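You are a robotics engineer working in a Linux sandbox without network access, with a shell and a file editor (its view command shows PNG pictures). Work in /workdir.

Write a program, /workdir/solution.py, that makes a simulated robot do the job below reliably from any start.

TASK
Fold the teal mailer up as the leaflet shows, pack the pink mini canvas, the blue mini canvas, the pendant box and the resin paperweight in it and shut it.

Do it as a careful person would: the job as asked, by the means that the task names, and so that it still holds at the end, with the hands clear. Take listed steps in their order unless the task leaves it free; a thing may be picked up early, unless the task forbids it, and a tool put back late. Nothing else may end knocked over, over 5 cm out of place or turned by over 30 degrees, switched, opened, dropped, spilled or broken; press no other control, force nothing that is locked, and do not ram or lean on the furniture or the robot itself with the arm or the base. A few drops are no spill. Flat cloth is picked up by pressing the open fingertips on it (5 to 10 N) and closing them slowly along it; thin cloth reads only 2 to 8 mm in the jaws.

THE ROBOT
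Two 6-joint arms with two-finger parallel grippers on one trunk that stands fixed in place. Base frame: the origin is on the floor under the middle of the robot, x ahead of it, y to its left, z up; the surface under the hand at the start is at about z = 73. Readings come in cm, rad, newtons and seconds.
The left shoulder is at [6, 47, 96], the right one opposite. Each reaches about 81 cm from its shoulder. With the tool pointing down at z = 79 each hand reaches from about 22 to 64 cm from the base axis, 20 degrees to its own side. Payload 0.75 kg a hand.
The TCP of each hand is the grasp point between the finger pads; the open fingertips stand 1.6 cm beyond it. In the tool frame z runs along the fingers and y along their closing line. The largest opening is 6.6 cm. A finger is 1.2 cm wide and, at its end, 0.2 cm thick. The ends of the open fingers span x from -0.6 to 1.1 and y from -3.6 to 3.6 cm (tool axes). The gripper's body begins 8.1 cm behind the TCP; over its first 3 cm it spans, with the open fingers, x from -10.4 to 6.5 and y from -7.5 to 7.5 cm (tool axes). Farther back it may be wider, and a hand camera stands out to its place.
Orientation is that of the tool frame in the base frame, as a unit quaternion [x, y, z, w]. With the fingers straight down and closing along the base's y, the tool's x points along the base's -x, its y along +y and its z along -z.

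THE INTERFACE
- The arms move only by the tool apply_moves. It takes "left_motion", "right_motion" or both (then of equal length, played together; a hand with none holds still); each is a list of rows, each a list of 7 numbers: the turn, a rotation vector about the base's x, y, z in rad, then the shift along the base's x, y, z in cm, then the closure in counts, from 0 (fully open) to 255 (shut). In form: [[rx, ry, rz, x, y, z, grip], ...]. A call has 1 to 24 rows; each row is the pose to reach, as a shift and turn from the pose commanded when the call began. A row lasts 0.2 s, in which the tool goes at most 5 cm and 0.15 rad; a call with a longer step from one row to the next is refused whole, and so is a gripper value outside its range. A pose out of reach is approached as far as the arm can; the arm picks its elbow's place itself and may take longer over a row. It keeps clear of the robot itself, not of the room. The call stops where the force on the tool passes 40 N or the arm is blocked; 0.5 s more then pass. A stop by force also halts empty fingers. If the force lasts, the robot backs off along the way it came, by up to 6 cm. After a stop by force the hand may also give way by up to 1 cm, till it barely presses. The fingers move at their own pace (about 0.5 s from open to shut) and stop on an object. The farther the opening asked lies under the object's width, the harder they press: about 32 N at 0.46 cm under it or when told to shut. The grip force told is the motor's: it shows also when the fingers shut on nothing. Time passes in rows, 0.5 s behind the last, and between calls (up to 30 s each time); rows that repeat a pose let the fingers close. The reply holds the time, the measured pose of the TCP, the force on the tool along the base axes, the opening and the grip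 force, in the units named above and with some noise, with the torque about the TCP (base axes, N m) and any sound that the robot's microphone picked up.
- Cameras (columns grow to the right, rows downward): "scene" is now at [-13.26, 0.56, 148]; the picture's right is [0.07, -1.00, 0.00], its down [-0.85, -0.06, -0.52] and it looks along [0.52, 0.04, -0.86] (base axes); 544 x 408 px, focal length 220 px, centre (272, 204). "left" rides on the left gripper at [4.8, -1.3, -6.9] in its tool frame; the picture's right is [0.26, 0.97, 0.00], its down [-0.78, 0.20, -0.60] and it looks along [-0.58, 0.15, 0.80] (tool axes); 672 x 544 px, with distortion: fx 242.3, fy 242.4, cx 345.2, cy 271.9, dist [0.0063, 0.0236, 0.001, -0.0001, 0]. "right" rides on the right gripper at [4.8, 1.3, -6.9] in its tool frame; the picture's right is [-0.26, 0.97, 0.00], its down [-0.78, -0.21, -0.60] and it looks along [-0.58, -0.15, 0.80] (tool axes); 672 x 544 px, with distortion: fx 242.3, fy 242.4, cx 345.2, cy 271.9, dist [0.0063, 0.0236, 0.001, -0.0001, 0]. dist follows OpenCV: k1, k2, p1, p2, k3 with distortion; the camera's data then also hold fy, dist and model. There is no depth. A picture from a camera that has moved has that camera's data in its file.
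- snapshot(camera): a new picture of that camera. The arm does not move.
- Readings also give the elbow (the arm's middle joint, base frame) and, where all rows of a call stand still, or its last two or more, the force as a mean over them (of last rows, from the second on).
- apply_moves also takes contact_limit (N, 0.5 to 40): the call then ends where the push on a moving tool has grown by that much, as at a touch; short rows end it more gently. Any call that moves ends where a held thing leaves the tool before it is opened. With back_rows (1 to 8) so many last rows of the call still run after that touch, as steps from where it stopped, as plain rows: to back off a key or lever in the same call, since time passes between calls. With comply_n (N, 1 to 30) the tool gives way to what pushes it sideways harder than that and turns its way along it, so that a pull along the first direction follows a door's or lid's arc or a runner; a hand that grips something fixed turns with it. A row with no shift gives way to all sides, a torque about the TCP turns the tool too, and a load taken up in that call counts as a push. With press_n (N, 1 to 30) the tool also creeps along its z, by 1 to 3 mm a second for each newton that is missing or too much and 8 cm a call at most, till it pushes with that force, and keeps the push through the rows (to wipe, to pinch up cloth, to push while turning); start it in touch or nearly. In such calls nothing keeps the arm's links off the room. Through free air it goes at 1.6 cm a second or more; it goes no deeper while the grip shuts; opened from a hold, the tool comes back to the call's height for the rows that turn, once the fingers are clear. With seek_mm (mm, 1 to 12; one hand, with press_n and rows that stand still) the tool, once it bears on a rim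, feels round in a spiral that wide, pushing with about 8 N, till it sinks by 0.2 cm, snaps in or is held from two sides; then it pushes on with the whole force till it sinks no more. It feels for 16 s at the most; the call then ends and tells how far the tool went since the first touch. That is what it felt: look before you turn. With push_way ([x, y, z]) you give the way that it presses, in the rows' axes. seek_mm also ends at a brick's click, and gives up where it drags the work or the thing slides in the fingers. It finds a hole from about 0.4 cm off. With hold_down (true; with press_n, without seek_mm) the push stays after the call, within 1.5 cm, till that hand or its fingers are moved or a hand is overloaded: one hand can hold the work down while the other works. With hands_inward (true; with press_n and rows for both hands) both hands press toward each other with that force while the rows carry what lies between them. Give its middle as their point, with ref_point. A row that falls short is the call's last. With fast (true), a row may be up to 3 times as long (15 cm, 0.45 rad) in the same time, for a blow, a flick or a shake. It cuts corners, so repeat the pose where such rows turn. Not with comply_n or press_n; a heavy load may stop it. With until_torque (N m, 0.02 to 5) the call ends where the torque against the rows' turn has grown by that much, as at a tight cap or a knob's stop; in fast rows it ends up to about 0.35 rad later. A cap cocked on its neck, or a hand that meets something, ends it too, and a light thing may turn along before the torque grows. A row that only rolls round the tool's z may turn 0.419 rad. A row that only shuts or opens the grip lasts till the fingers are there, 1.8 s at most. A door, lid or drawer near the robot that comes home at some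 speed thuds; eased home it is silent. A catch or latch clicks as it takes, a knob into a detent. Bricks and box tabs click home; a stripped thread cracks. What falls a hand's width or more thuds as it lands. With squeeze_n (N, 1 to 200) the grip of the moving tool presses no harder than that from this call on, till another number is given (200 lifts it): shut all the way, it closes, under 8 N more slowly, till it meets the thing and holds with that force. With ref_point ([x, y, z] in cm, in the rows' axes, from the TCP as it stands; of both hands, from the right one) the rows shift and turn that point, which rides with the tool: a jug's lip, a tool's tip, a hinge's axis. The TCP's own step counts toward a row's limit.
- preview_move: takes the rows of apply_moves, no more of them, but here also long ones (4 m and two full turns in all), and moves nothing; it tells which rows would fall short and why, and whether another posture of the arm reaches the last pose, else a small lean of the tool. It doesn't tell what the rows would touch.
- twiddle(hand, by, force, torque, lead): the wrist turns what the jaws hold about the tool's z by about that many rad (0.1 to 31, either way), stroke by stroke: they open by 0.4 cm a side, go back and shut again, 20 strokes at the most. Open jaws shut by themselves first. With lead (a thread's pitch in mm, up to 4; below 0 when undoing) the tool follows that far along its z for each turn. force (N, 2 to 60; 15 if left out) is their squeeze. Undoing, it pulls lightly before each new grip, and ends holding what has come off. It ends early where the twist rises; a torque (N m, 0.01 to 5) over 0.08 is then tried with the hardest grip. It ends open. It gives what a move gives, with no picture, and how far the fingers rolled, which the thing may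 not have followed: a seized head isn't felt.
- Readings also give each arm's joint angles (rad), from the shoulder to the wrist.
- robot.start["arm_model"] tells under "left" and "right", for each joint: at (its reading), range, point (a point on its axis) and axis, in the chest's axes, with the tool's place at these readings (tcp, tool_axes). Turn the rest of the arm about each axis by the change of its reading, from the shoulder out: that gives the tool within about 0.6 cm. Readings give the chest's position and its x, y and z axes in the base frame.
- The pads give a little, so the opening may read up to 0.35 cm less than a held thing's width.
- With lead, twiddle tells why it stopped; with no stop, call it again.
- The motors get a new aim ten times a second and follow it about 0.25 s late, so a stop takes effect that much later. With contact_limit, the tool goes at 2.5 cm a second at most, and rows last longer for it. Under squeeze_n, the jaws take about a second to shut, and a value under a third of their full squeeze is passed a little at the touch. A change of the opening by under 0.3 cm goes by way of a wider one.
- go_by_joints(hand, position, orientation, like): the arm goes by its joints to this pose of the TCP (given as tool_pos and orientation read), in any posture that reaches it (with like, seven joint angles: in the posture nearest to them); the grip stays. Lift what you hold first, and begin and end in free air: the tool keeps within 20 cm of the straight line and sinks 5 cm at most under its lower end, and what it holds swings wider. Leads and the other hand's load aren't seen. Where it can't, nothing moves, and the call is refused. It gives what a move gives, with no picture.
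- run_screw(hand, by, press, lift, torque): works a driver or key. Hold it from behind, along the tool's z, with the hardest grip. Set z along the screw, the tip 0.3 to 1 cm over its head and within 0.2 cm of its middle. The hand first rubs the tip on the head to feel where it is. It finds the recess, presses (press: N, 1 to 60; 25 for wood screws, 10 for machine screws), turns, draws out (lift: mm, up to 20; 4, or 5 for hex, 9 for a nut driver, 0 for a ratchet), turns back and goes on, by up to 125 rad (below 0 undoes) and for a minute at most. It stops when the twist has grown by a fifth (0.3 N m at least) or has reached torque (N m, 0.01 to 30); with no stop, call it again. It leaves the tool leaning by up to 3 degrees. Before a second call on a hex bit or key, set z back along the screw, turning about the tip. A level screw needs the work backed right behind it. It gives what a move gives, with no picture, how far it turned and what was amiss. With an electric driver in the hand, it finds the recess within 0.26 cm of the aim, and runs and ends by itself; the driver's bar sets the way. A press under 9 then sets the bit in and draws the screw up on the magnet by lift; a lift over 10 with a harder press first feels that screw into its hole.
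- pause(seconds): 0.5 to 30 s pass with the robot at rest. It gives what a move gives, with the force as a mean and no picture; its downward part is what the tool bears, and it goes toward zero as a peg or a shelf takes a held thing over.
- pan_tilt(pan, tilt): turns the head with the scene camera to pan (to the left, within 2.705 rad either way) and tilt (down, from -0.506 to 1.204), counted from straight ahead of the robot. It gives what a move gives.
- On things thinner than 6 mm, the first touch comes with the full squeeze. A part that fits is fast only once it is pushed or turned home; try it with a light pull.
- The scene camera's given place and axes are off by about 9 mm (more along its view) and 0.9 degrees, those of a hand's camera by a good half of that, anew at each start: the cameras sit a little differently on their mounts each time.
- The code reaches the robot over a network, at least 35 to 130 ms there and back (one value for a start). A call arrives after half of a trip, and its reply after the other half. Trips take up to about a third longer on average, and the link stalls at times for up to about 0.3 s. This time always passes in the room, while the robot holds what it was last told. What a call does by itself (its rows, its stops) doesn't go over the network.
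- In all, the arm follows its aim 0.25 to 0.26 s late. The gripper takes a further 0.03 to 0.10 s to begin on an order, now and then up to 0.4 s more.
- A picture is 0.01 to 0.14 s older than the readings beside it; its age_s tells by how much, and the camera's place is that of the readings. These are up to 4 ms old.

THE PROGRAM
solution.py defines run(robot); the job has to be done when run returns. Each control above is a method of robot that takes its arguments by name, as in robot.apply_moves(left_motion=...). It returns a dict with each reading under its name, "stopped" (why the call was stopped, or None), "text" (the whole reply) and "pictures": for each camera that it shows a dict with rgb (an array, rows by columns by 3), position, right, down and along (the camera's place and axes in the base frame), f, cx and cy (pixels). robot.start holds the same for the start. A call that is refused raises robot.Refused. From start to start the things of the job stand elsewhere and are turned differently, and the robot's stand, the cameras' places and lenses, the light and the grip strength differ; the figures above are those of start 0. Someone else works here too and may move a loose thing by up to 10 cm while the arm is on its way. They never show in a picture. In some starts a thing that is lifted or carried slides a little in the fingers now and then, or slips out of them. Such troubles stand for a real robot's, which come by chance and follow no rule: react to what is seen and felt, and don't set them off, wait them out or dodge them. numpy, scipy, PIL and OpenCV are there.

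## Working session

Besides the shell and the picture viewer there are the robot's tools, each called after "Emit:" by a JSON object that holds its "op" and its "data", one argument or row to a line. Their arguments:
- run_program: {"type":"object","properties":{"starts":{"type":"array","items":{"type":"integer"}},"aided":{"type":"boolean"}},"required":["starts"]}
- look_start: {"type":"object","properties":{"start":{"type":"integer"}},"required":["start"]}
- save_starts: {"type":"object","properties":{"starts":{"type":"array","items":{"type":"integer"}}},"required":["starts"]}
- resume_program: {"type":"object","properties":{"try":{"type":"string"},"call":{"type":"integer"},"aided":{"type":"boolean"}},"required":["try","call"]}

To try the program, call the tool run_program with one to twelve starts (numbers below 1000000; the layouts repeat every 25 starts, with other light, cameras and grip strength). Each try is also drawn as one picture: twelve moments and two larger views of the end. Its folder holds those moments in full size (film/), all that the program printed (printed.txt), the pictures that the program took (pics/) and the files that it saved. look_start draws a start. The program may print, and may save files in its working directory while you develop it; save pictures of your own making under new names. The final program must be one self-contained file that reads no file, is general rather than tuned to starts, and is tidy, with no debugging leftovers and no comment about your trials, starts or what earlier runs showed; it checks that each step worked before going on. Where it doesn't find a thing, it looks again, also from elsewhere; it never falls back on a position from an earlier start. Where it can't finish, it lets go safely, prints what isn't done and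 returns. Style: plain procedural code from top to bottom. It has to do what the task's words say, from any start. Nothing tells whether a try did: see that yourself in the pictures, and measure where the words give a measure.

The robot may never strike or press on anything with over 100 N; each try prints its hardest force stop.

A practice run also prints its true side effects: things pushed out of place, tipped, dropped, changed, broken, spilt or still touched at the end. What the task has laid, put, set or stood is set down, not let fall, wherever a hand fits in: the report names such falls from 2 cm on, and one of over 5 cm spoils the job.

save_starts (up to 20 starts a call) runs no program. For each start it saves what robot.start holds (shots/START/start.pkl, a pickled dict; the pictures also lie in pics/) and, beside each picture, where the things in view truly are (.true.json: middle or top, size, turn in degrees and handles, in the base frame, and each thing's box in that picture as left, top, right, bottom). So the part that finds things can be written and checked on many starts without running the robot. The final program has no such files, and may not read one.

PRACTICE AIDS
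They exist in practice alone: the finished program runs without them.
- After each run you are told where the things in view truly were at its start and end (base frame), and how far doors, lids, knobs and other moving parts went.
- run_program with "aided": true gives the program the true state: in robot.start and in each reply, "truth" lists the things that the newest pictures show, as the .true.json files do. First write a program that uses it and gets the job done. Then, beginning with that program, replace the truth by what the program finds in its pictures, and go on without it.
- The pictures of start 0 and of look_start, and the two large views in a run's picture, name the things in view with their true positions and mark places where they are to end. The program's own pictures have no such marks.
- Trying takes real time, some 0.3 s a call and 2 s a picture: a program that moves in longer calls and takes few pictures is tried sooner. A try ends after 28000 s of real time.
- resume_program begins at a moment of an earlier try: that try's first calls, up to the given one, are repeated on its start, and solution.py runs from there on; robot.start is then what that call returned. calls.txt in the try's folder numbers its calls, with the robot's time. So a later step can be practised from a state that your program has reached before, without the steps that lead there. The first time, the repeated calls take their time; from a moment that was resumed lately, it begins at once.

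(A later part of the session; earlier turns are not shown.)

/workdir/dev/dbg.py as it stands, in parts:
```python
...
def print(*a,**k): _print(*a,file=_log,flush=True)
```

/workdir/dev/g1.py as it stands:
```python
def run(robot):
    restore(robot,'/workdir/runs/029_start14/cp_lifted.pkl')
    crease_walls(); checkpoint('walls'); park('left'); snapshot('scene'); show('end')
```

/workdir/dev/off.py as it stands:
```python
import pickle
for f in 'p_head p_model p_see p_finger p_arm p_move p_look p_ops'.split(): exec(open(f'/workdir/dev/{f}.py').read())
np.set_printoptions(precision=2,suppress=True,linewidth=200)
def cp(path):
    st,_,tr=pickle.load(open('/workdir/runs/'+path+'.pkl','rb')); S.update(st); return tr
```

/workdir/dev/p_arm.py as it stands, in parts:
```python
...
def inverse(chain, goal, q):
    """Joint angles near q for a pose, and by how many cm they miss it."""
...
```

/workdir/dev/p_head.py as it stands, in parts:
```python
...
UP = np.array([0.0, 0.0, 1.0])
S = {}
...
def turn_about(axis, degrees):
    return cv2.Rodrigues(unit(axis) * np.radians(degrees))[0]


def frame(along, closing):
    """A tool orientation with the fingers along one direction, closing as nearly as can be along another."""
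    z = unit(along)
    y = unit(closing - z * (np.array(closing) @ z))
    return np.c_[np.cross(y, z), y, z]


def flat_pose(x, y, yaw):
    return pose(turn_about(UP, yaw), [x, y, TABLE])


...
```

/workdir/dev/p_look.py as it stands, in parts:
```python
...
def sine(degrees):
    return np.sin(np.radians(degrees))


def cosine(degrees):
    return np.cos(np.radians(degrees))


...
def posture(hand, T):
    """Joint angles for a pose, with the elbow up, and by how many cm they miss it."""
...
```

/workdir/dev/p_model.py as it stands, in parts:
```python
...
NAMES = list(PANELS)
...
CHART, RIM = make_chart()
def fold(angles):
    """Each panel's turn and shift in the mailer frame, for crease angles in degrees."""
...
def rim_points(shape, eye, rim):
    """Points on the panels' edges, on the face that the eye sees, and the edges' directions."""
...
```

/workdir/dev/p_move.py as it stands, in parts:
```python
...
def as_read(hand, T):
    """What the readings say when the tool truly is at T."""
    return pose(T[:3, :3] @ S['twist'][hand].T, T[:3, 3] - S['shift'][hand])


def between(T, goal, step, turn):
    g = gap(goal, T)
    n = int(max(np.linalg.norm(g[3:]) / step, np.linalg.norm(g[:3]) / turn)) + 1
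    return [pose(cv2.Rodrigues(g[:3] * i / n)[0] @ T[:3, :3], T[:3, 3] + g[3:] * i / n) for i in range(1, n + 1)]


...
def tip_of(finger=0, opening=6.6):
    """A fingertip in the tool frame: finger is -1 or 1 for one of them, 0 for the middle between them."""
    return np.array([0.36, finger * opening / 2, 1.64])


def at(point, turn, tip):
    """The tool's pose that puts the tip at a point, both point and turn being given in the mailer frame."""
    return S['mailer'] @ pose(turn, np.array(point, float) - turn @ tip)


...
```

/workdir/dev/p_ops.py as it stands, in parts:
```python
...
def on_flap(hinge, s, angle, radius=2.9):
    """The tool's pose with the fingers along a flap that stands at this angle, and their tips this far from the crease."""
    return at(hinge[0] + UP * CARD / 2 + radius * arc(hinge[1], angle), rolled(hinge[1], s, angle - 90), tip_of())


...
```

View /workdir/dev/m.png

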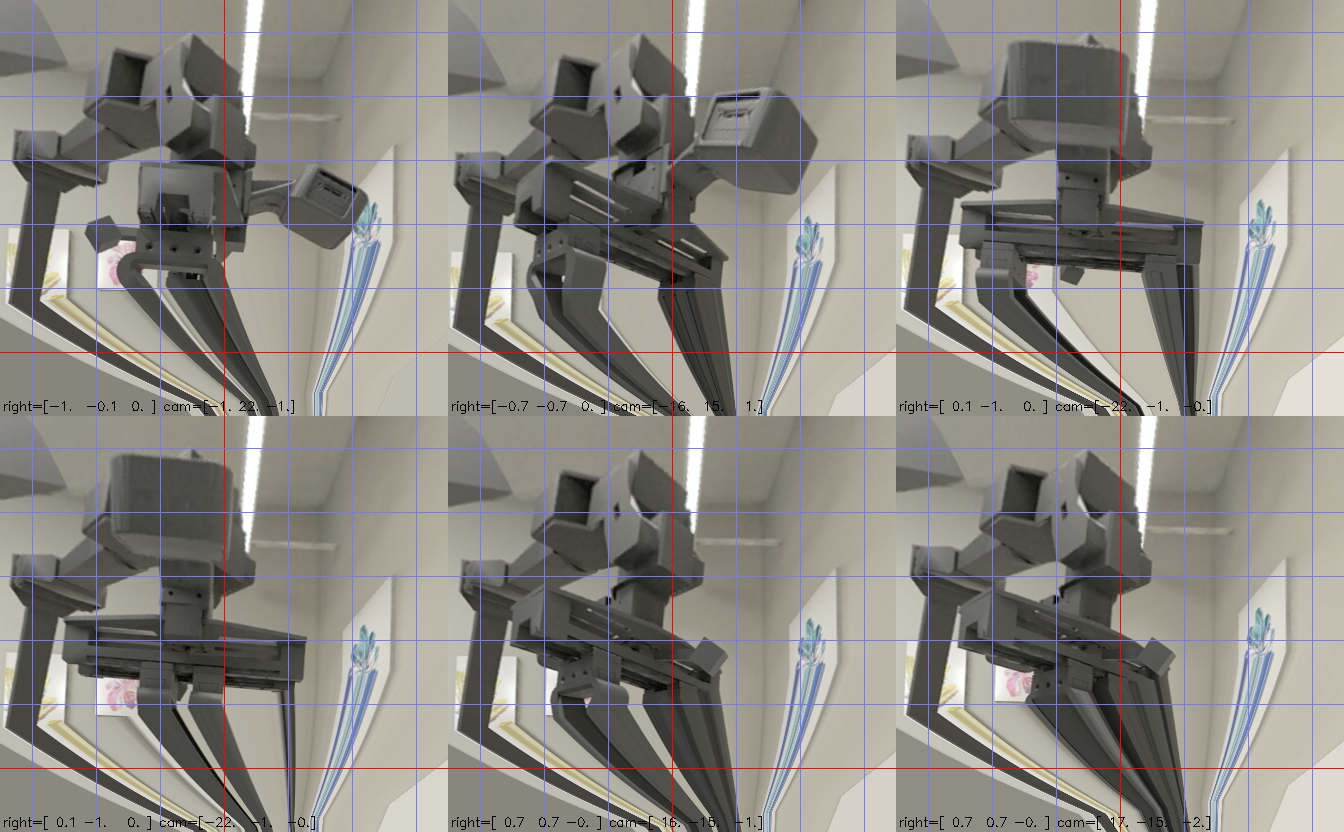

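```bash
cd /workdir/dev
cat >> off.py <<'E'
def _box(x,y,z,d=0.9):
    g=np.array(np.meshgrid(*[np.linspace(a,b,int((b-a)/d)+2) for a,b in (x,y,z)],indexing='ij')).reshape(3,-1).T
    lo,hi=g.min(0),g.max(0); return g[((g==lo)|(g==hi)).any(1)]
PARTS={'rail':_box((-2,2.3),(-7.5,7.5),(-11.7,-8.1)),'cube':_box((4,6.5),(-2.3,2.3),(-10,-7)),'wrist':_box((-2.5,2.5),(-2.5,2.5),(-24,-11.7)),
 'box':_box((-2.2,2.2),(-2.3,2.3),(-1.6,1.6))@turn_about([0,1,0],-30).T+[-8.5,0,-10.9]}
def finger_points(w,s):
    P=[]
    for t in np.arange(0,9.7,0.5):
        x0,x1=max(-0.2-0.03*t-0.3*max(0,t-3),-1.8),min(0.85+0.21*t,1.9); y1=min(0.2+0.416*t,3.1)
        P+=[(x,s*(w/2+y),1.64-t) for x in np.linspace(x0,x1,4) for y in np.linspace(0,y1,4)]
    return np.array(P)
FAR=[cv2.distanceTransform((CHART!=k).astype(np.uint8),cv2.DIST_L2,5)/20 for k in range(len(NAMES))]
def clearance(T,angles,w=0.3,skip=(),skip_fingers=()):
    """T: tool pose in the mailer frame -> sorted list of (gap, part, panel)"""
    out=[]; sh=fold(angles)
    for part,P in {**PARTS,'f+':finger_points(w,1),'f-':finger_points(w,-1)}.items():
        Q=P@T[:3,:3].T+T[:3,3]; out.append((round(Q[:,2].min(),1),part,'table'))
        for k,n in enumerate(NAMES):
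            if n in skip or (part[0]=='f' and n in skip_fingers): continue
            L=(Q-sh[1][k])@sh[0][k]; c=np.clip((L[:,0]+24)*20,0,959).astype(int); r=np.clip((L[:,1]+14)*20,0,899).astype(int)
            out.append((round(max(0,np.hypot(FAR[k][r,c],L[:,2]).min()-0.14),1),part,n))
    return sorted(out)
def rel(T): return np.linalg.inv(S['mailer'])@T
def worst(lst,n=3): return ' '.join(f'{g:.1f}:{p}/{q}' for g,p,q in lst[:n])
E
cat > t10.py <<'E'
exec(open('off.py').read())
cp('029_start14/cp_lifted')
def on_ear(name,angles,s,slant,back=0.0,r=2.0,u=2.6):
    turns,shifts=fold(angles); k=NAMES.index(name); sx=1 if name[-1]=='R' else -1; sy=1 if name[0]=='b' else -1
    d=np.array([sx*sine(slant),sy*cosine(slant),0])
    return at(turns[k]@(np.array([sx*(9.5+r),sy*(5.9+u),0])+back*d)+shifts[k],turns[k]@frame(-d,s*UP),tip_of())
S['mailer']=np.eye(4)
for slant in (40,50):
 for s in (1,-1):
  print('slant',slant,'s',s,'camera side up' if on_ear('bearR',{'back':90},s,slant)[2,0]>0 else 'box side up')
  for th,e in ((0,50),(0,65),(20,50),(45,25),(70,5),(90,0),(120,0),(138,0),(138,-8),(60,0),(55,50),(55,90),(55,120),(55,140)):
    A={'front':72,'back':th,'bearR':e}
    print('   ',th,e,worst([c for c in clearance(on_ear('bearR',A,s,slant,r=2.2,u=3.0),A,skip_fingers=('bearR',))],4))
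E
python t10.py
```

```text
slant 40 s 1 box side up
    0 50 -0.4:box/table 0.4:rail/table 0.7:box/wingR 1.3:f-/table
    0 65 0.3:box/table 1.4:box/wingR 1.6:f-/back 1.6:f-/table
    20 50 0.7:box/wingR 1.7:f+/back 1.7:f-/back 1.9:box/tuck
    45 25 0.4:box/wingR 1.6:f+/back 1.6:f-/back 1.8:f-/wingR
    70 5 0.3:box/wingR 1.4:f-/wingR 1.5:f+/wingR 1.6:f+/back
    90 0 0.2:box/wingR 1.4:f+/wingR 1.4:f-/wingR 1.7:f+/back
    120 0 0.2:box/wingR 1.4:f+/wingR 1.4:f-/wingR 1.7:f+/back
    138 0 0.2:box/wingR 0.7:rail/innerR 0.7:rail/table 1.1:rail/fearR
    138 -8 0.4:box/wingR 1.5:f+/wingR 1.5:rail/innerR 1.6:f-/wingR
    60 0 0.2:box/wingR 1.4:f+/wingR 1.4:f-/wingR 1.7:f+/back
    55 50 0.7:box/wingR 1.7:f+/back 1.7:f-/back 1.9:box/tuck
    55 90 1.1:box/tuck 1.6:f+/back 1.6:f-/back 1.9:box/lid
    55 120 0.0:box/tuck 0.6:box/lid 1.2:f+/back 1.5:f-/back
    55 140 0.0:box/lid 0.0:box/tuck 0.0:rail/lid 0.7:f+/back
slant 40 s -1 camera side up
    0 50 0.7:cube/wingR 0.7:rail/table 1.0:cube/table 1.3:f+/table
    0 65 1.6:f+/table 1.7:cube/wingR 1.7:f+/back 1.7:f-/back
    20 50 0.7:cube/wingR 1.7:f+/back 1.7:f-/back 2.3:f+/wingR
    45 25 0.0:cube/wingR 1.7:f+/back 1.7:f+/wingR 1.7:f-/back
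    70 5 0.1:cube/wingR 1.5:f+/wingR 1.5:f-/wingR 1.7:f+/back
    90 0 0.0:cube/wingR 1.5:f+/wingR 1.5:f-/wingR 1.7:f+/back
    120 0 0.0:cube/wingR 1.5:f+/wingR 1.5:f-/wingR 1.7:f+/back
    138 0 0.0:cube/wingR 0.4:rail/innerR 0.6:rail/table 1.4:f-/outerR
    138 -8 0.1:cube/wingR 1.4:rail/innerR 1.5:f-/wingR 1.6:f+/wingR
    60 0 0.0:cube/wingR 1.5:f+/wingR 1.5:f-/wingR 1.7:f+/back
    55 50 0.7:cube/wingR 1.7:f+/back 1.7:f-/back 2.3:f+/wingR
    55 90 1.7:f+/back 1.7:f-/back 2.7:f-/lid 2.7:f-/wingR
    55 120 1.3:f-/back 1.4:cube/lid 1.5:f+/back 1.8:f-/lid
    55 140 0.0:rail/lid 0.1:cube/lid 0.7:f-/back 0.7:f-/lid
slant 50 s 1 box side up
    0 50 1.3:f-/table 1.6:f+/table 1.6:rail/table 1.7:f+/back
    0 65 1.7:f+/back 1.7:f-/back 1.7:f-/table 1.9:f+/table
    20 50 1.7:f+/back 1.7:f-/back 2.4:box/wingR 2.4:f-/table
    45 25 1.2:box/wingR 1.7:f+/back 1.7:f-/back 2.5:f-/table
    70 5 0.9:box/wingR 1.7:f+/back 1.7:f-/back 2.5:f+/outerR
    90 0 0.9:box/wingR 1.7:f+/back 1.7:f-/back 2.5:f+/outerR
    120 0 0.9:box/wingR 1.7:f+/back 1.7:f-/back 2.0:f+/outerR
    138 0 -0.2:rail/table 0.0:rail/innerR 0.9:box/wingR 0.9:cube/innerR
    138 -8 0.7:rail/innerR 0.9:box/wingR 1.0:rail/table 1.6:f+/outerR
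    60 0 0.9:box/wingR 1.7:f+/back 1.7:f-/back 2.2:f-/table
    55 50 1.7:f+/back 1.7:f-/back 2.4:box/wingR 3.0:f+/wingR
    55 90 1.7:f+/back 1.7:f-/back 2.9:f+/lid 3.0:f+/wingR
    55 120 1.3:f+/back 1.5:f-/back 2.3:box/tuck 2.4:f+/lid
    55 140 0.0:rail/lid 0.8:box/tuck 0.8:f+/back 1.1:box/lid
slant 50 s -1 camera side up
    0 50 1.4:f+/table 1.7:f-/table 1.8:f+/back 1.8:f-/back
    0 65 1.7:f+/table 1.8:f+/back 1.8:f-/back 1.9:f-/table
    20 50 1.8:f+/back 1.8:f-/back 2.3:cube/wingR 2.4:f+/table
    45 25 1.1:cube/wingR 1.8:f+/back 1.8:f-/back 2.5:f+/outerR
    70 5 0.8:cube/wingR 1.8:box/table 1.8:f+/back 1.8:f-/back
    90 0 0.7:cube/wingR 1.8:f+/back 1.8:f-/back 2.2:box/table
    120 0 0.7:box/table 0.7:cube/wingR 1.8:f+/back 1.8:f-/back
    138 0 -0.4:rail/table -0.2:box/table 0.0:rail/innerR 0.7:cube/wingR
    138 -8 0.5:rail/innerR 0.7:cube/wingR 0.8:rail/table 1.6:f-/outerR
    60 0 0.7:box/table 0.7:cube/wingR 1.8:f+/back 1.8:f-/back
    55 50 1.8:f+/back 1.8:f-/back 2.3:cube/wingR 2.8:f+/wingR
    55 90 1.7:f-/back 1.8:f+/back 2.6:box/front 2.8:box/fearR
    55 120 1.3:f-/back 1.6:f+/back 2.2:f-/lid 2.6:f-/wingR
    55 140 0.0:rail/lid 0.8:f-/back 1.1:f-/lid 1.2:cube/lid
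```

```bash
cd /workdir/dev; nproc; cat >> off.py <<'E'
HANDPTS=np.vstack(list(PARTS.values()))[::7]
def trouble(hand,poses,detail=False):
    q,w=posture(hand,poses[0]); T=as_read(hand,poses[0]); lo,hi=S['chain'][hand]['range'].T; qs=[]; bad=w
    for goal in poses:
        for T in between(T,as_read(hand,goal),8,0.3):
            q1,miss=inverse(S['chain'][hand],T,q); jump=np.abs(q1-q).max(); q=q1; qs.append(q)
            P=HANDPTS@T[:3,:3].T+T[:3,3]; wr=T[:3,3]-20*T[:3,2]; d=np.linalg.norm(wr-S['chain'][hand]['points'][1])
            low=P[P[:,2]<90]
            bad=max(bad,miss+3*max(0,0.15-np.minimum(q-lo,hi-q).min())+(0.3*max(0,22-low[:,0].min()) if len(low) else 0)+0.2*max(0,24-d)+0.3*max(0,d-58)+max(0,jump-0.6)+0.05*abs(q[3]))
            if bad>3 and not detail: return bad
    return (bad,np.degrees(np.array(qs))) if detail else bad
def footprint(M,angles):
    P=rim_points(fold(angles),np.array([0,0,50.]),RIM)[0]@M[:3,:3].T+M[:3,3]; return P.min(0),P.max(0)
E
cat > t11.py <<'E'
exec(open('off.py').read())
import multiprocessing as mp
cp('029_start14/cp_lifted')
def on_ear(name,angles,s,slant,back=0.0,r=2.2,u=3.0):
    turns,shifts=fold(angles); k=NAMES.index(name); sx=1 if name[-1]=='R' else -1; sy=1 if name[0]=='b' else -1
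    d=np.array([sx*sine(slant),sy*cosine(slant),0])
    return at(turns[k]@(np.array([sx*(9.5+r),sy*(5.9+u),0])+back*d)+shifts[k],turns[k]@frame(-d,s*UP),tip_of())
def job(a):
    x,y,yaw=a; M=flat_pose(x,y,yaw); S['mailer']=M
    lo,hi=footprint(M,{'front':72})
    if hi[0]>61.5 or lo[1]<14 or hi[1]>72: return None
    out={}
    for side,sx in (('R',1),('L',-1)):
        n='bear'+side; hinge=(np.array([sx*9.5,8.6,0]),np.array([sx,0,0.]))
        out['take'+side]=min(trouble('left',[on_flap(hinge,s,a) for a in (32,90,95)]) for s in (1,-1))
        out['raise'+side]=min(trouble('left',[on_ear(n,{'back':52*0,n:52},s,50,6)]+[on_ear(n,{'back':t,n:e},s,50) for t,e in ((0,52),(45,25),(90,0),(138,-10),(55,0),(55,70),(55,135))]) for s in (1,-1))
        out['b'+side]=min(trouble('left',[on_ear(n,{'back':62},s,50,6)]+[on_ear(n,{'back':t,n:e},s,50) for t,e in ((55,0),(55,70),(55,135))]) for s in (1,-1))
        n='fear'+side
        out['f'+side]=min(trouble('left',[on_ear(n,{'front':72},s,sl,6)]+[on_ear(n,{'front':t,n:e},s,sl) for t,e in ((58,0),(58,70),(58,138))]) for s in (1,-1) for sl in (0,40))
    return a,out
if __name__=='__main__':
    G=[(x,y,yaw) for x in (35,39,43,47) for y in (36,42,48) for yaw in range(-180,180,20)]
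    R=[r for r in mp.Pool().map(job,G) if r]
    def tot(o): return max(min(max(o['takeR'],o['raiseR'],o['bL']),max(o['takeL'],o['raiseL'],o['bR'])),o['fR'],o['fL'])
    for a,o in sorted(R,key=lambda r:tot(r[1]))[:12]: print(a,' '.join(f'{k}={v:.1f}' for k,v in o.items()))
    print()
    for a,o in sorted(R,key=lambda r:min(max(r[1]['takeR'],r[1]['raiseR']),max(r[1]['takeL'],r[1]['raiseL'])))[:25]: print(a,' '.join(f'{k}={v:.1f}' for k,v in o.items()))
E
time python t11.py
```

```text
2
(43, 48, 100) takeR=0.0 raiseR=3.5 bR=1.0 fR=0.0 takeL=0.0 raiseL=0.8 bL=0.0 fL=0.5
(43, 42, 80) takeR=0.0 raiseR=0.5 bR=0.0 fR=0.0 takeL=0.0 raiseL=3.4 bL=1.5 fL=0.1
(43, 48, 80) takeR=0.0 raiseR=0.5 bR=0.0 fR=0.1 takeL=0.0 raiseL=4.2 bL=1.5 fL=0.0
(39, 48, 100) takeR=0.5 raiseR=4.9 bR=2.2 fR=0.0 takeL=0.0 raiseL=2.0 bL=0.0 fL=0.0
(39, 42, 100) takeR=0.5 raiseR=6.0 bR=2.2 fR=0.0 takeL=0.0 raiseL=2.0 bL=0.1 fL=0.0
(43, 42, 100) takeR=0.1 raiseR=4.6 bR=1.0 fR=0.0 takeL=0.0 raiseL=0.8 bL=0.0 fL=2.5
(39, 42, 80) takeR=0.0 raiseR=1.7 bR=0.0 fR=0.0 takeL=0.5 raiseL=4.6 bL=2.7 fL=0.0
(39, 48, 80) takeR=0.0 raiseR=1.7 bR=0.1 fR=0.0 takeL=0.5 raiseL=5.6 bL=2.7 fL=0.0
(35, 42, 80) takeR=0.6 raiseR=3.1 bR=0.8 fR=0.0 takeL=1.7 raiseL=5.8 bL=3.1 fL=0.0
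(35, 48, 80) takeR=0.3 raiseR=2.9 bR=0.8 fR=0.0 takeL=1.9 raiseL=6.8 bL=3.1 fL=0.0
(43, 36, 60) takeR=0.0 raiseR=0.4 bR=0.0 fR=0.9 takeL=1.9 raiseL=5.9 bL=3.1 fL=0.0
(35, 48, 100) takeR=1.8 raiseR=6.1 bR=3.4 fR=0.0 takeL=0.2 raiseL=3.2 bL=0.9 fL=0.0

(39, 36, 60) takeR=0.0 raiseR=0.1 bR=0.1 fR=0.0 takeL=3.1 raiseL=7.1 bL=4.2 fL=0.0
(35, 36, 40) takeR=0.0 raiseR=0.1 bR=0.1 fR=0.0 takeL=6.1 raiseL=10.4 bL=7.2 fL=0.0
(39, 48, 120) takeR=2.9 raiseR=8.8 bR=4.6 fR=0.0 takeL=0.0 raiseL=0.1 bL=0.1 fL=0.0
(39, 42, 60) takeR=0.0 raiseR=0.2 bR=0.1 fR=0.0 takeL=3.1 raiseL=8.3 bL=4.1 fL=0.0
(35, 36, 60) takeR=0.0 raiseR=0.2 bR=0.1 fR=0.0 takeL=4.3 raiseL=8.1 bL=5.3 fL=0.0
(35, 42, 60) takeR=0.0 raiseR=0.2 bR=0.2 fR=0.0 takeL=4.3 raiseL=9.2 bL=5.3 fL=0.0
(35, 42, 120) takeR=4.9 raiseR=10.5 bR=7.0 fR=0.0 takeL=0.0 raiseL=0.3 bL=0.1 fL=0.0
(35, 48, 120) takeR=4.1 raiseR=9.5 bR=5.8 fR=0.0 takeL=0.0 raiseL=0.3 bL=0.1 fL=0.0
(47, 42, 80) takeR=0.0 raiseR=0.3 bR=0.0 fR=9.7 takeL=0.0 raiseL=2.3 bL=0.3 fL=4.3
(47, 48, 100) takeR=0.0 raiseR=2.0 bR=0.1 fR=0.7 takeL=0.0 raiseL=0.3 bL=0.0 fL=6.8
(35, 48, 140) takeR=7.3 raiseR=10.3 bR=9.4 fR=0.0 takeL=0.0 raiseL=0.3 bL=0.3 fL=0.0
(39, 48, 60) takeR=0.0 raiseR=0.4 bR=0.1 fR=0.0 takeL=3.1 raiseL=9.6 bL=4.8 fL=0.0
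(35, 48, 60) takeR=0.0 raiseR=0.4 bR=0.4 fR=0.0 takeL=4.3 raiseL=10.3 bL=6.1 fL=0.0
(35, 36, 120) takeR=5.8 raiseR=10.2 bR=8.2 fR=0.0 takeL=0.2 raiseL=0.4 bL=0.3 fL=0.0
(43, 36, 60) takeR=0.0 raiseR=0.4 bR=0.0 fR=0.9 takeL=1.9 raiseL=5.9 bL=3.1 fL=0.0
(35, 42, 40) takeR=0.0 raiseR=0.5 bR=0.5 fR=0.0 takeL=6.9 raiseL=11.1 bL=8.4 fL=0.0
(43, 48, 80) takeR=0.0 raiseR=0.5 bR=0.0 fR=0.1 takeL=0.0 raiseL=4.2 bL=1.5 fL=0.0
(43, 42, 80) takeR=0.0 raiseR=0.5 bR=0.0 fR=0.0 takeL=0.0 raiseL=3.4 bL=1.5 fL=0.1
(35, 42, 140) takeR=8.2 raiseR=9.1 bR=10.5 fR=0.0 takeL=0.3 raiseL=0.5 bL=0.6 fL=0.0
(39, 42, 120) takeR=3.4 raiseR=12.0 bR=5.7 fR=0.0 takeL=0.1 raiseL=0.6 bL=0.1 fL=0.0
(35, 48, 160) takeR=9.9 raiseR=7.2 bR=10.7 fR=0.2 takeL=0.5 raiseL=0.8 bL=5.7 fL=0.0
(43, 42, 100) takeR=0.1 raiseR=4.6 bR=1.0 fR=0.0 takeL=0.0 raiseL=0.8 bL=0.0 fL=2.5
(43, 48, 100) takeR=0.0 raiseR=3.5 bR=1.0 fR=0.0 takeL=0.0 raiseL=0.8 bL=0.0 fL=0.5
(35, 42, 20) takeR=0.3 raiseR=1.7 bR=0.8 fR=0.0 takeL=9.4 raiseL=8.1 bL=10.4 fL=0.1
(39, 48, 80) takeR=0.0 raiseR=1.7 bR=0.1 fR=0.0 takeL=0.5 raiseL=5.6 bL=2.7 fL=0.0
real	0m20.196s
user	0m29.217s
sys	0m0.144s
```

```bash
cd /workdir/dev; ls; wc -l p_*.py dbg.py off.py; cat p_head.py p_model.py
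```

```text
all.png
dbg.py
e1.py
e10.py
e11.py
e2.py
e3.py
e4.py
e5.py
e6.py
e7.py
e8.py
e9.py
f1.py
f2.py
f3.py
f4.py
f5.py
f6.py
f7.py
f8.py
f9.py
g1.py
g2.py
h1.py
hs.py
k1.py
last.sh
lk.py
m.png
m0.png
mk.sh
mont.py
off.py
p_arm.py
p_finger.py
p_head.py
p_look.py
p_model.py
p_move.py
p_ops.py
p_see.py
parts.py
post.pkl
r1.py
r2.py
summ.py
t1.py
t10.py
t11.py
t2.py
t3.py
t4.py
t5.py
t6.py
t7.py
t8.py
t9.py
top.py
u.py
v.py
x0.py
   44 p_arm.py
   63 p_finger.py
   32 p_head.py
  104 p_look.py
  232 p_model.py
  127 p_move.py
  288 p_ops.py
   65 p_see.py
   48 dbg.py
   42 off.py
 1045 total
import cv2
import numpy as np
from scipy.spatial.transform import Rotation as Rot

HANDS = ('left', 'right')
UP = np.array([0.0, 0.0, 1.0])
S = {}


def unit(v):
    return np.array(v, float) / np.linalg.norm(v)


def turn_about(axis, degrees):
    return cv2.Rodrigues(unit(axis) * np.radians(degrees))[0]


def frame(along, closing):
    """A tool orientation with the fingers along one direction, closing as nearly as can be along another."""
    z = unit(along)
    y = unit(closing - z * (np.array(closing) @ z))
    return np.c_[np.cross(y, z), y, z]


def flat_pose(x, y, yaw):
    return pose(turn_about(UP, yaw), [x, y, TABLE])


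def yaw_of(T):
    return np.degrees(np.arctan2(T[1, 0], T[0, 0]))


# ---------------------------------------------------------------- the mailer's shape
# Mailer frame: origin under the middle of the floor panel, x along the long side, y toward the lid.
CARD = 0.28
TABLE = 73.0


def mirrored(half):
    return half + [(-x, y) for x, y in reversed(half)]


def make_panels():
    """name -> (parent, point on the crease, axis of the fold, outline in the flat blank)"""
    panels = {
        'floor': (None, None, None, mirrored([(9.82, -5.9), (9.82, 5.9)])),
        'front': ('floor', (0, -5.9), (-1, 0), mirrored([(0.4, -10.62), (0.9, -11.05), (1.08, -11.62), (9.5, -11.62), (9.5, -5.9)])),
        'back': ('floor', (0, 5.9), (1, 0), mirrored([(9.5, 5.9), (9.5, 11.7)])),
        'lid': ('back', (0, 11.7), (1, 0), mirrored([(8.67, 11.7), (8.67, 23.15)])),
        'tuck': ('lid', (0, 23.15), (1, 0), mirrored([(8.2, 23.15), (8.2, 26.1), (7.95, 27.05), (7.25, 27.85), (6.1, 28.25)])),
    }
    ear = [(9.5, 6.15), (14.5, 6.15), (14.88, 6.53), (14.88, 9.8), (12.45, 11.18), (9.5, 11.4)]
    for s, side in ((-1, 'L'), (1, 'R')):
        for name, parent, x0, outline in (
                ('fear', 'front', 9.5, [(x, -y) for x, y in ear]),
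                ('bear', 'back', 9.5, ear),
                ('outer', 'floor', 9.82, [(9.82, -5.9), (15.64, -5.9), (15.64, 5.9), (9.82, 5.9)]),
                ('top', 'outer' + side, 15.64, [(15.64, -5.58), (16.32, -5.58), (16.32, 5.58), (15.64, 5.58)]),
                ('inner', 'top' + side, 16.32, [(16.32, -5.55), (21.75, -5.35), (21.75, 5.35), (16.32, 5.55)]),
                ('wing', 'lid', 8.67, [(8.67, 11.85), (9.8, 12.12), (11.0, 12.9), (12.2, 14.35), (13.55, 16.8), (13.55, 20.7), (8.67, 22.42)])):
            panels[name + side] = (parent, (s * x0, 0), (0, -s), [(s * x, y) for x, y in outline])
    return panels


PANELS = make_panels()
NAMES = list(PANELS)
SLOTS = [[(sx * x, sy * y) for x, y in ((8.89, 1.86), (9.35, 1.86), (9.35, 4.29), (8.89, 4.29))] for sx in (-1, 1) for sy in (-1, 1)]


def make_chart():
    """A raster of the flat blank (20 cells a cm) that holds each panel's number, and points along all panel edges."""
    chart = np.full((900, 960), -1, np.int8)
    rim = []
    for k, name in enumerate(NAMES):
        for hole, outline in enumerate([PANELS[name][3]] + (SLOTS if name == 'floor' else [])):
            poly = np.array(outline, float)
            cv2.fillPoly(chart, [np.round((poly + (24, 14)) * 320).astype(np.int32)], -1 if hole else k, shift=4)
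            ahead = np.roll(poly, -1, 0)
            turn = np.sign(np.sum(poly[:, 0] * ahead[:, 1] - poly[:, 1] * ahead[:, 0])) * (-1 if hole else 1)
            for a, b in zip(poly, ahead):
                length = np.linalg.norm(b - a)
                along = (b - a) / length
                count = int(length / 0.4)
                rim += [(k, *(a + (b - a) * (i + 0.5) / count), *along, turn) for i in range(count)]
    return chart, np.array(rim)


CHART, RIM = make_chart()


def fold(angles):
    """Each panel's turn and shift in the mailer frame, for crease angles in degrees."""
    turns, shifts = {'floor': np.eye(3)}, {'floor': np.array([0, 0, CARD / 2])}
    for name in NAMES[1:]:
        parent, point, axis, _ = PANELS[name]
        turn = cv2.Rodrigues(np.array([*axis, 0.0]) * np.radians(angles.get(name, 0.0)))[0]
        point = np.array([*point, 0.0])
        turns[name] = turns[parent] @ turn
        shifts[name] = shifts[parent] + turns[parent] @ (point - turn @ point)
    return np.array([turns[n] for n in NAMES]), np.array([shifts[n] for n in NAMES])


def on_panel(angles, name, x, y, up=0.0):
    """Where the blank's point (x, y) lies in the mailer frame."""
    turns, shifts = fold(angles)
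    k = NAMES.index(name)
    return turns[k] @ [x, y, up] + shifts[k]


def cast(shape, eye, rays):
    """The panel that each ray meets first (-1 for none)."""
    first, nearest = np.full(len(rays), -1), np.full(len(rays), np.inf)
    for k, (turn, shift) in enumerate(zip(*shape)):
        o, d = (eye - shift) @ turn, rays @ turn
        t = (np.sign(o[2]) * CARD / 2 - o[2]) / np.where(np.abs(d[:, 2]) < 1e-9, 1e-9, d[:, 2])
        col = np.clip((o[0] + t * d[:, 0] + 24) * 20 + 0.5, 0, 959).astype(int)
        row = np.clip((o[1] + t * d[:, 1] + 14) * 20 + 0.5, 0, 899).astype(int)
        hit = (CHART[row, col] == k) & (t > 0) & (t < nearest)
        first[hit], nearest[hit] = k, t[hit]
    return first


# ---------------------------------------------------------------- cameras
# A pose is a 4 x 4 matrix; a camera's columns are the picture's right, its down, its view and its place.
def pose(turn, place):
    T = np.eye(4)
    T[:3, :3], T[:3, 3] = turn, place
    return T


def nudge(v):
    return pose(cv2.Rodrigues(np.array(v[:3], float))[0], v[3:6])


def camera_of(pic):
    u, _, vt = np.linalg.svd(np.array([pic['right'], pic['down'], pic['along']], float).T)
    return pose(u @ vt, pic['position'])


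def distort(pic, x, y):
    k1, k2, p1, p2, k3 = pic.get('dist', (0, 0, 0, 0, 0))
    r = np.minimum(x * x + y * y, 6.0)
    g = 1 + r * (k1 + r * (k2 + r * k3))
    return x * g + 2 * p1 * x * y + p2 * (r + 2 * x * x), y * g + p1 * (r + 2 * y * y) + 2 * p2 * x * y


def project(pic, cam, points):
    c = (np.asarray(points, float) - cam[:3, 3]) @ cam[:3, :3]
    z = np.maximum(c[..., 2], 1e-2)
    x, y = distort(pic, c[..., 0] / z, c[..., 1] / z)
    return np.stack([pic['f'] * x + pic['cx'], pic.get('fy', pic['f']) * y + pic['cy']], -1)


def rays_of(pic, cam, pixels):
    x0, y0 = (pixels[:, 0] - pic['cx']) / pic['f'], (pixels[:, 1] - pic['cy']) / pic.get('fy', pic['f'])
    x0, y0 = np.clip(x0, -2.2, 2.2), np.clip(y0, -2.2, 2.2)
    x, y = x0, y0
    for _ in range(12):
        xd, yd = distort(pic, x, y)
        x, y = x + 0.55 * (x0 - xd), y + 0.55 * (y0 - yd)
    return np.c_[x, y, np.ones_like(x)] @ cam[:3, :3].T


def sample(image, pixels):
    pixels = np.clip(pixels, -1e4, 1e4).astype(np.float32)
    return cv2.remap(image, pixels[..., 0], pixels[..., 1], cv2.INTER_LINEAR, borderMode=cv2.BORDER_REPLICATE)


def in_picture(pic, pixels, margin):
    h, w = pic['rgb'].shape[:2]
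    return (pixels[..., 0] > margin) & (pixels[..., 0] < w - 1 - margin) & (pixels[..., 1] > margin) & (pixels[..., 1] < h - 1 - margin)


def channels(pic):
    """Adds to a picture how teal and how bright each pixel is, with the table's colour taken as white."""
    if 'teal' not in pic:
        rgb = cv2.GaussianBlur(pic['rgb'].astype(np.float32), (0, 0), 0.7)
        flat = rgb[::4, ::4].reshape(-1, 3)
        pale = flat[flat.min(1) > 0.6 * flat.max(1)]
        pale = pale[pale.sum(1) >= np.percentile(pale.sum(1), 75)] if len(pale) > 50 else flat
        pic['white'] = rgb / np.maximum(np.median(pale, 0), 60).astype(np.float32)
        pic['teal'] = (pic['white'][..., 1] + pic['white'][..., 2]) / 2 - pic['white'][..., 0]
        pic['light'] = pic['white'].mean(2)
        pic['is_teal'] = (pic['teal'] > 0.05) & (pic['teal'] > 0.35 * pic['light'])
    return pic


# ---------------------------------------------------------------- fitting the mailer to a picture
def rim_points(shape, eye, rim):
    """Points on the panels' edges, on the face that the eye sees, and the edges' directions."""
    k = rim[:, 0].astype(int)
    turns, shifts = shape[0][k], shape[1][k]
    face = np.sign(np.einsum('ij,ij->i', eye - shifts, turns[:, :, 2]))
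    points = np.einsum('ijk,ik->ij', turns, np.c_[rim[:, 1:3], face * CARD / 2]) + shifts
    return points, np.einsum('ijk,ik->ij', turns[:, :, :2], rim[:, 3:5]), face


def outline_in(pic, cam, angles):
    """The edge points that lie on the mailer's outline in this picture, with their pixels and outward normals."""
    shape = fold(angles)
    points, along, face = rim_points(shape, cam[:3, 3], RIM)
    uv = project(pic, cam, points)
    step = project(pic, cam, points + 0.05 * along) - uv
    scale = np.linalg.norm(step, axis=1) + 1e-9
    normal = np.c_[-step[:, 1], step[:, 0]] / scale[:, None] * (face * RIM[:, 5])[:, None]
    keep = in_picture(pic, uv, 6) & ((points - cam[:3, 3]) @ cam[:3, 2] > 1) & (scale > 0.03)
    for off, want in ((-1.5, RIM[:, 0]), (2.0, -1), (4.0, -1)):
        keep &= cast(shape, cam[:3, 3], rays_of(pic, cam, uv + off * normal)) == want
    return RIM[keep], uv[keep], normal[keep]


def find_edges(pic, uv, normal, reach):
    """Along each normal, the nearest step from teal to something pale. Gives its offset and whether there is one."""
    offs = np.arange(-reach - 7, reach + 8.0)
    line = uv[:, None] + offs[None, :, None] * normal[:, None]
    teal, light = sample(pic['teal'], line), sample(pic['light'], line)
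    inside = sample(pic['is_teal'].astype(np.float32), line) > 0.5
    drop = np.zeros_like(teal)
    drop[:, 1:-1] = teal[:, :-2] - teal[:, 2:]
    mid = np.arange(7, len(offs) - 7)
    pale = np.max([light[:, mid + i] - np.maximum(teal[:, mid + i], 0) for i in (2, 4, 7)], 0)
    good = ((drop[:, mid] >= drop[:, mid - 1]) & (drop[:, mid] > drop[:, mid + 1]) & (drop[:, mid] > 0.2 * teal[:, mid - 3])
            & inside[:, mid - 3] & (teal[:, mid + 3] < 0.45 * teal[:, mid - 3]) & (pale > 0.33) & in_picture(pic, line[:, mid], 3))
    best = mid[np.argmin(np.where(good, np.abs(offs[mid]), 1e3), 1)]
    rows = np.arange(len(uv))
    a, b, c = (drop[rows, best + i] for i in (-1, 0, 1))
    return offs[best] + np.clip(0.5 * (a - c) / np.minimum(a - 2 * b + c, -1e-6), -0.5, 0.5), good.any(1)


def fit_view(pic, cam, angles, loose, slack, reaches=(24, 14, 8, 5, 3, 3)):
    """Moves the camera (given in the mailer frame) and the loose creases till the outline matches the picture.
    loose: crease -> doubt in degrees; slack: 6 doubts of the mailer's pose, in rad and cm.
    Gives the camera, the angles and how many outline points matched, of how many."""
    channels(pic)
    free = list(loose)
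    doubt = np.r_[slack, [loose[n] for n in free]]

    def state(v):
        w = v * doubt
        return nudge(w) @ cam, {**angles, **{n: angles.get(n, 0.0) + d for n, d in zip(free, w[6:])}}

    v, matched, total = np.zeros(len(doubt)), 0, 0
    for reach in reaches:
        rim, uv, normal = outline_in(pic, *state(v))
        if len(rim) < 8:
            return cam, angles, 0, len(rim)
        off, found = find_edges(pic, uv, normal, reach)
        total = len(rim)
        rim, goal, normal = rim[found], (uv + off[:, None] * normal)[found], normal[found]
        if len(rim) < 8:
            return cam, angles, 0, total

        def miss(u):
            c, a = state(u)
            return np.sum((project(pic, c, rim_points(fold(a), c[:3, 3], rim)[0]) - goal) * normal, 1)

        for _ in range(3):
            e = miss(v)
            J = np.array([(miss(v + 1e-3 * d) - e) / 1e-3 for d in np.eye(len(v))]).T
            width = max(0.7, reach / 4)
            w = 0.3 / width ** 2 / (1 + (e / width) ** 2)
            v = v - np.linalg.solve(J.T @ (J * w[:, None]) + np.eye(len(v)), J.T @ (w * e) + v)
        matched = int(np.sum(np.abs(miss(v)) < 1.3))
    return (*state(v), matched, total)
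```

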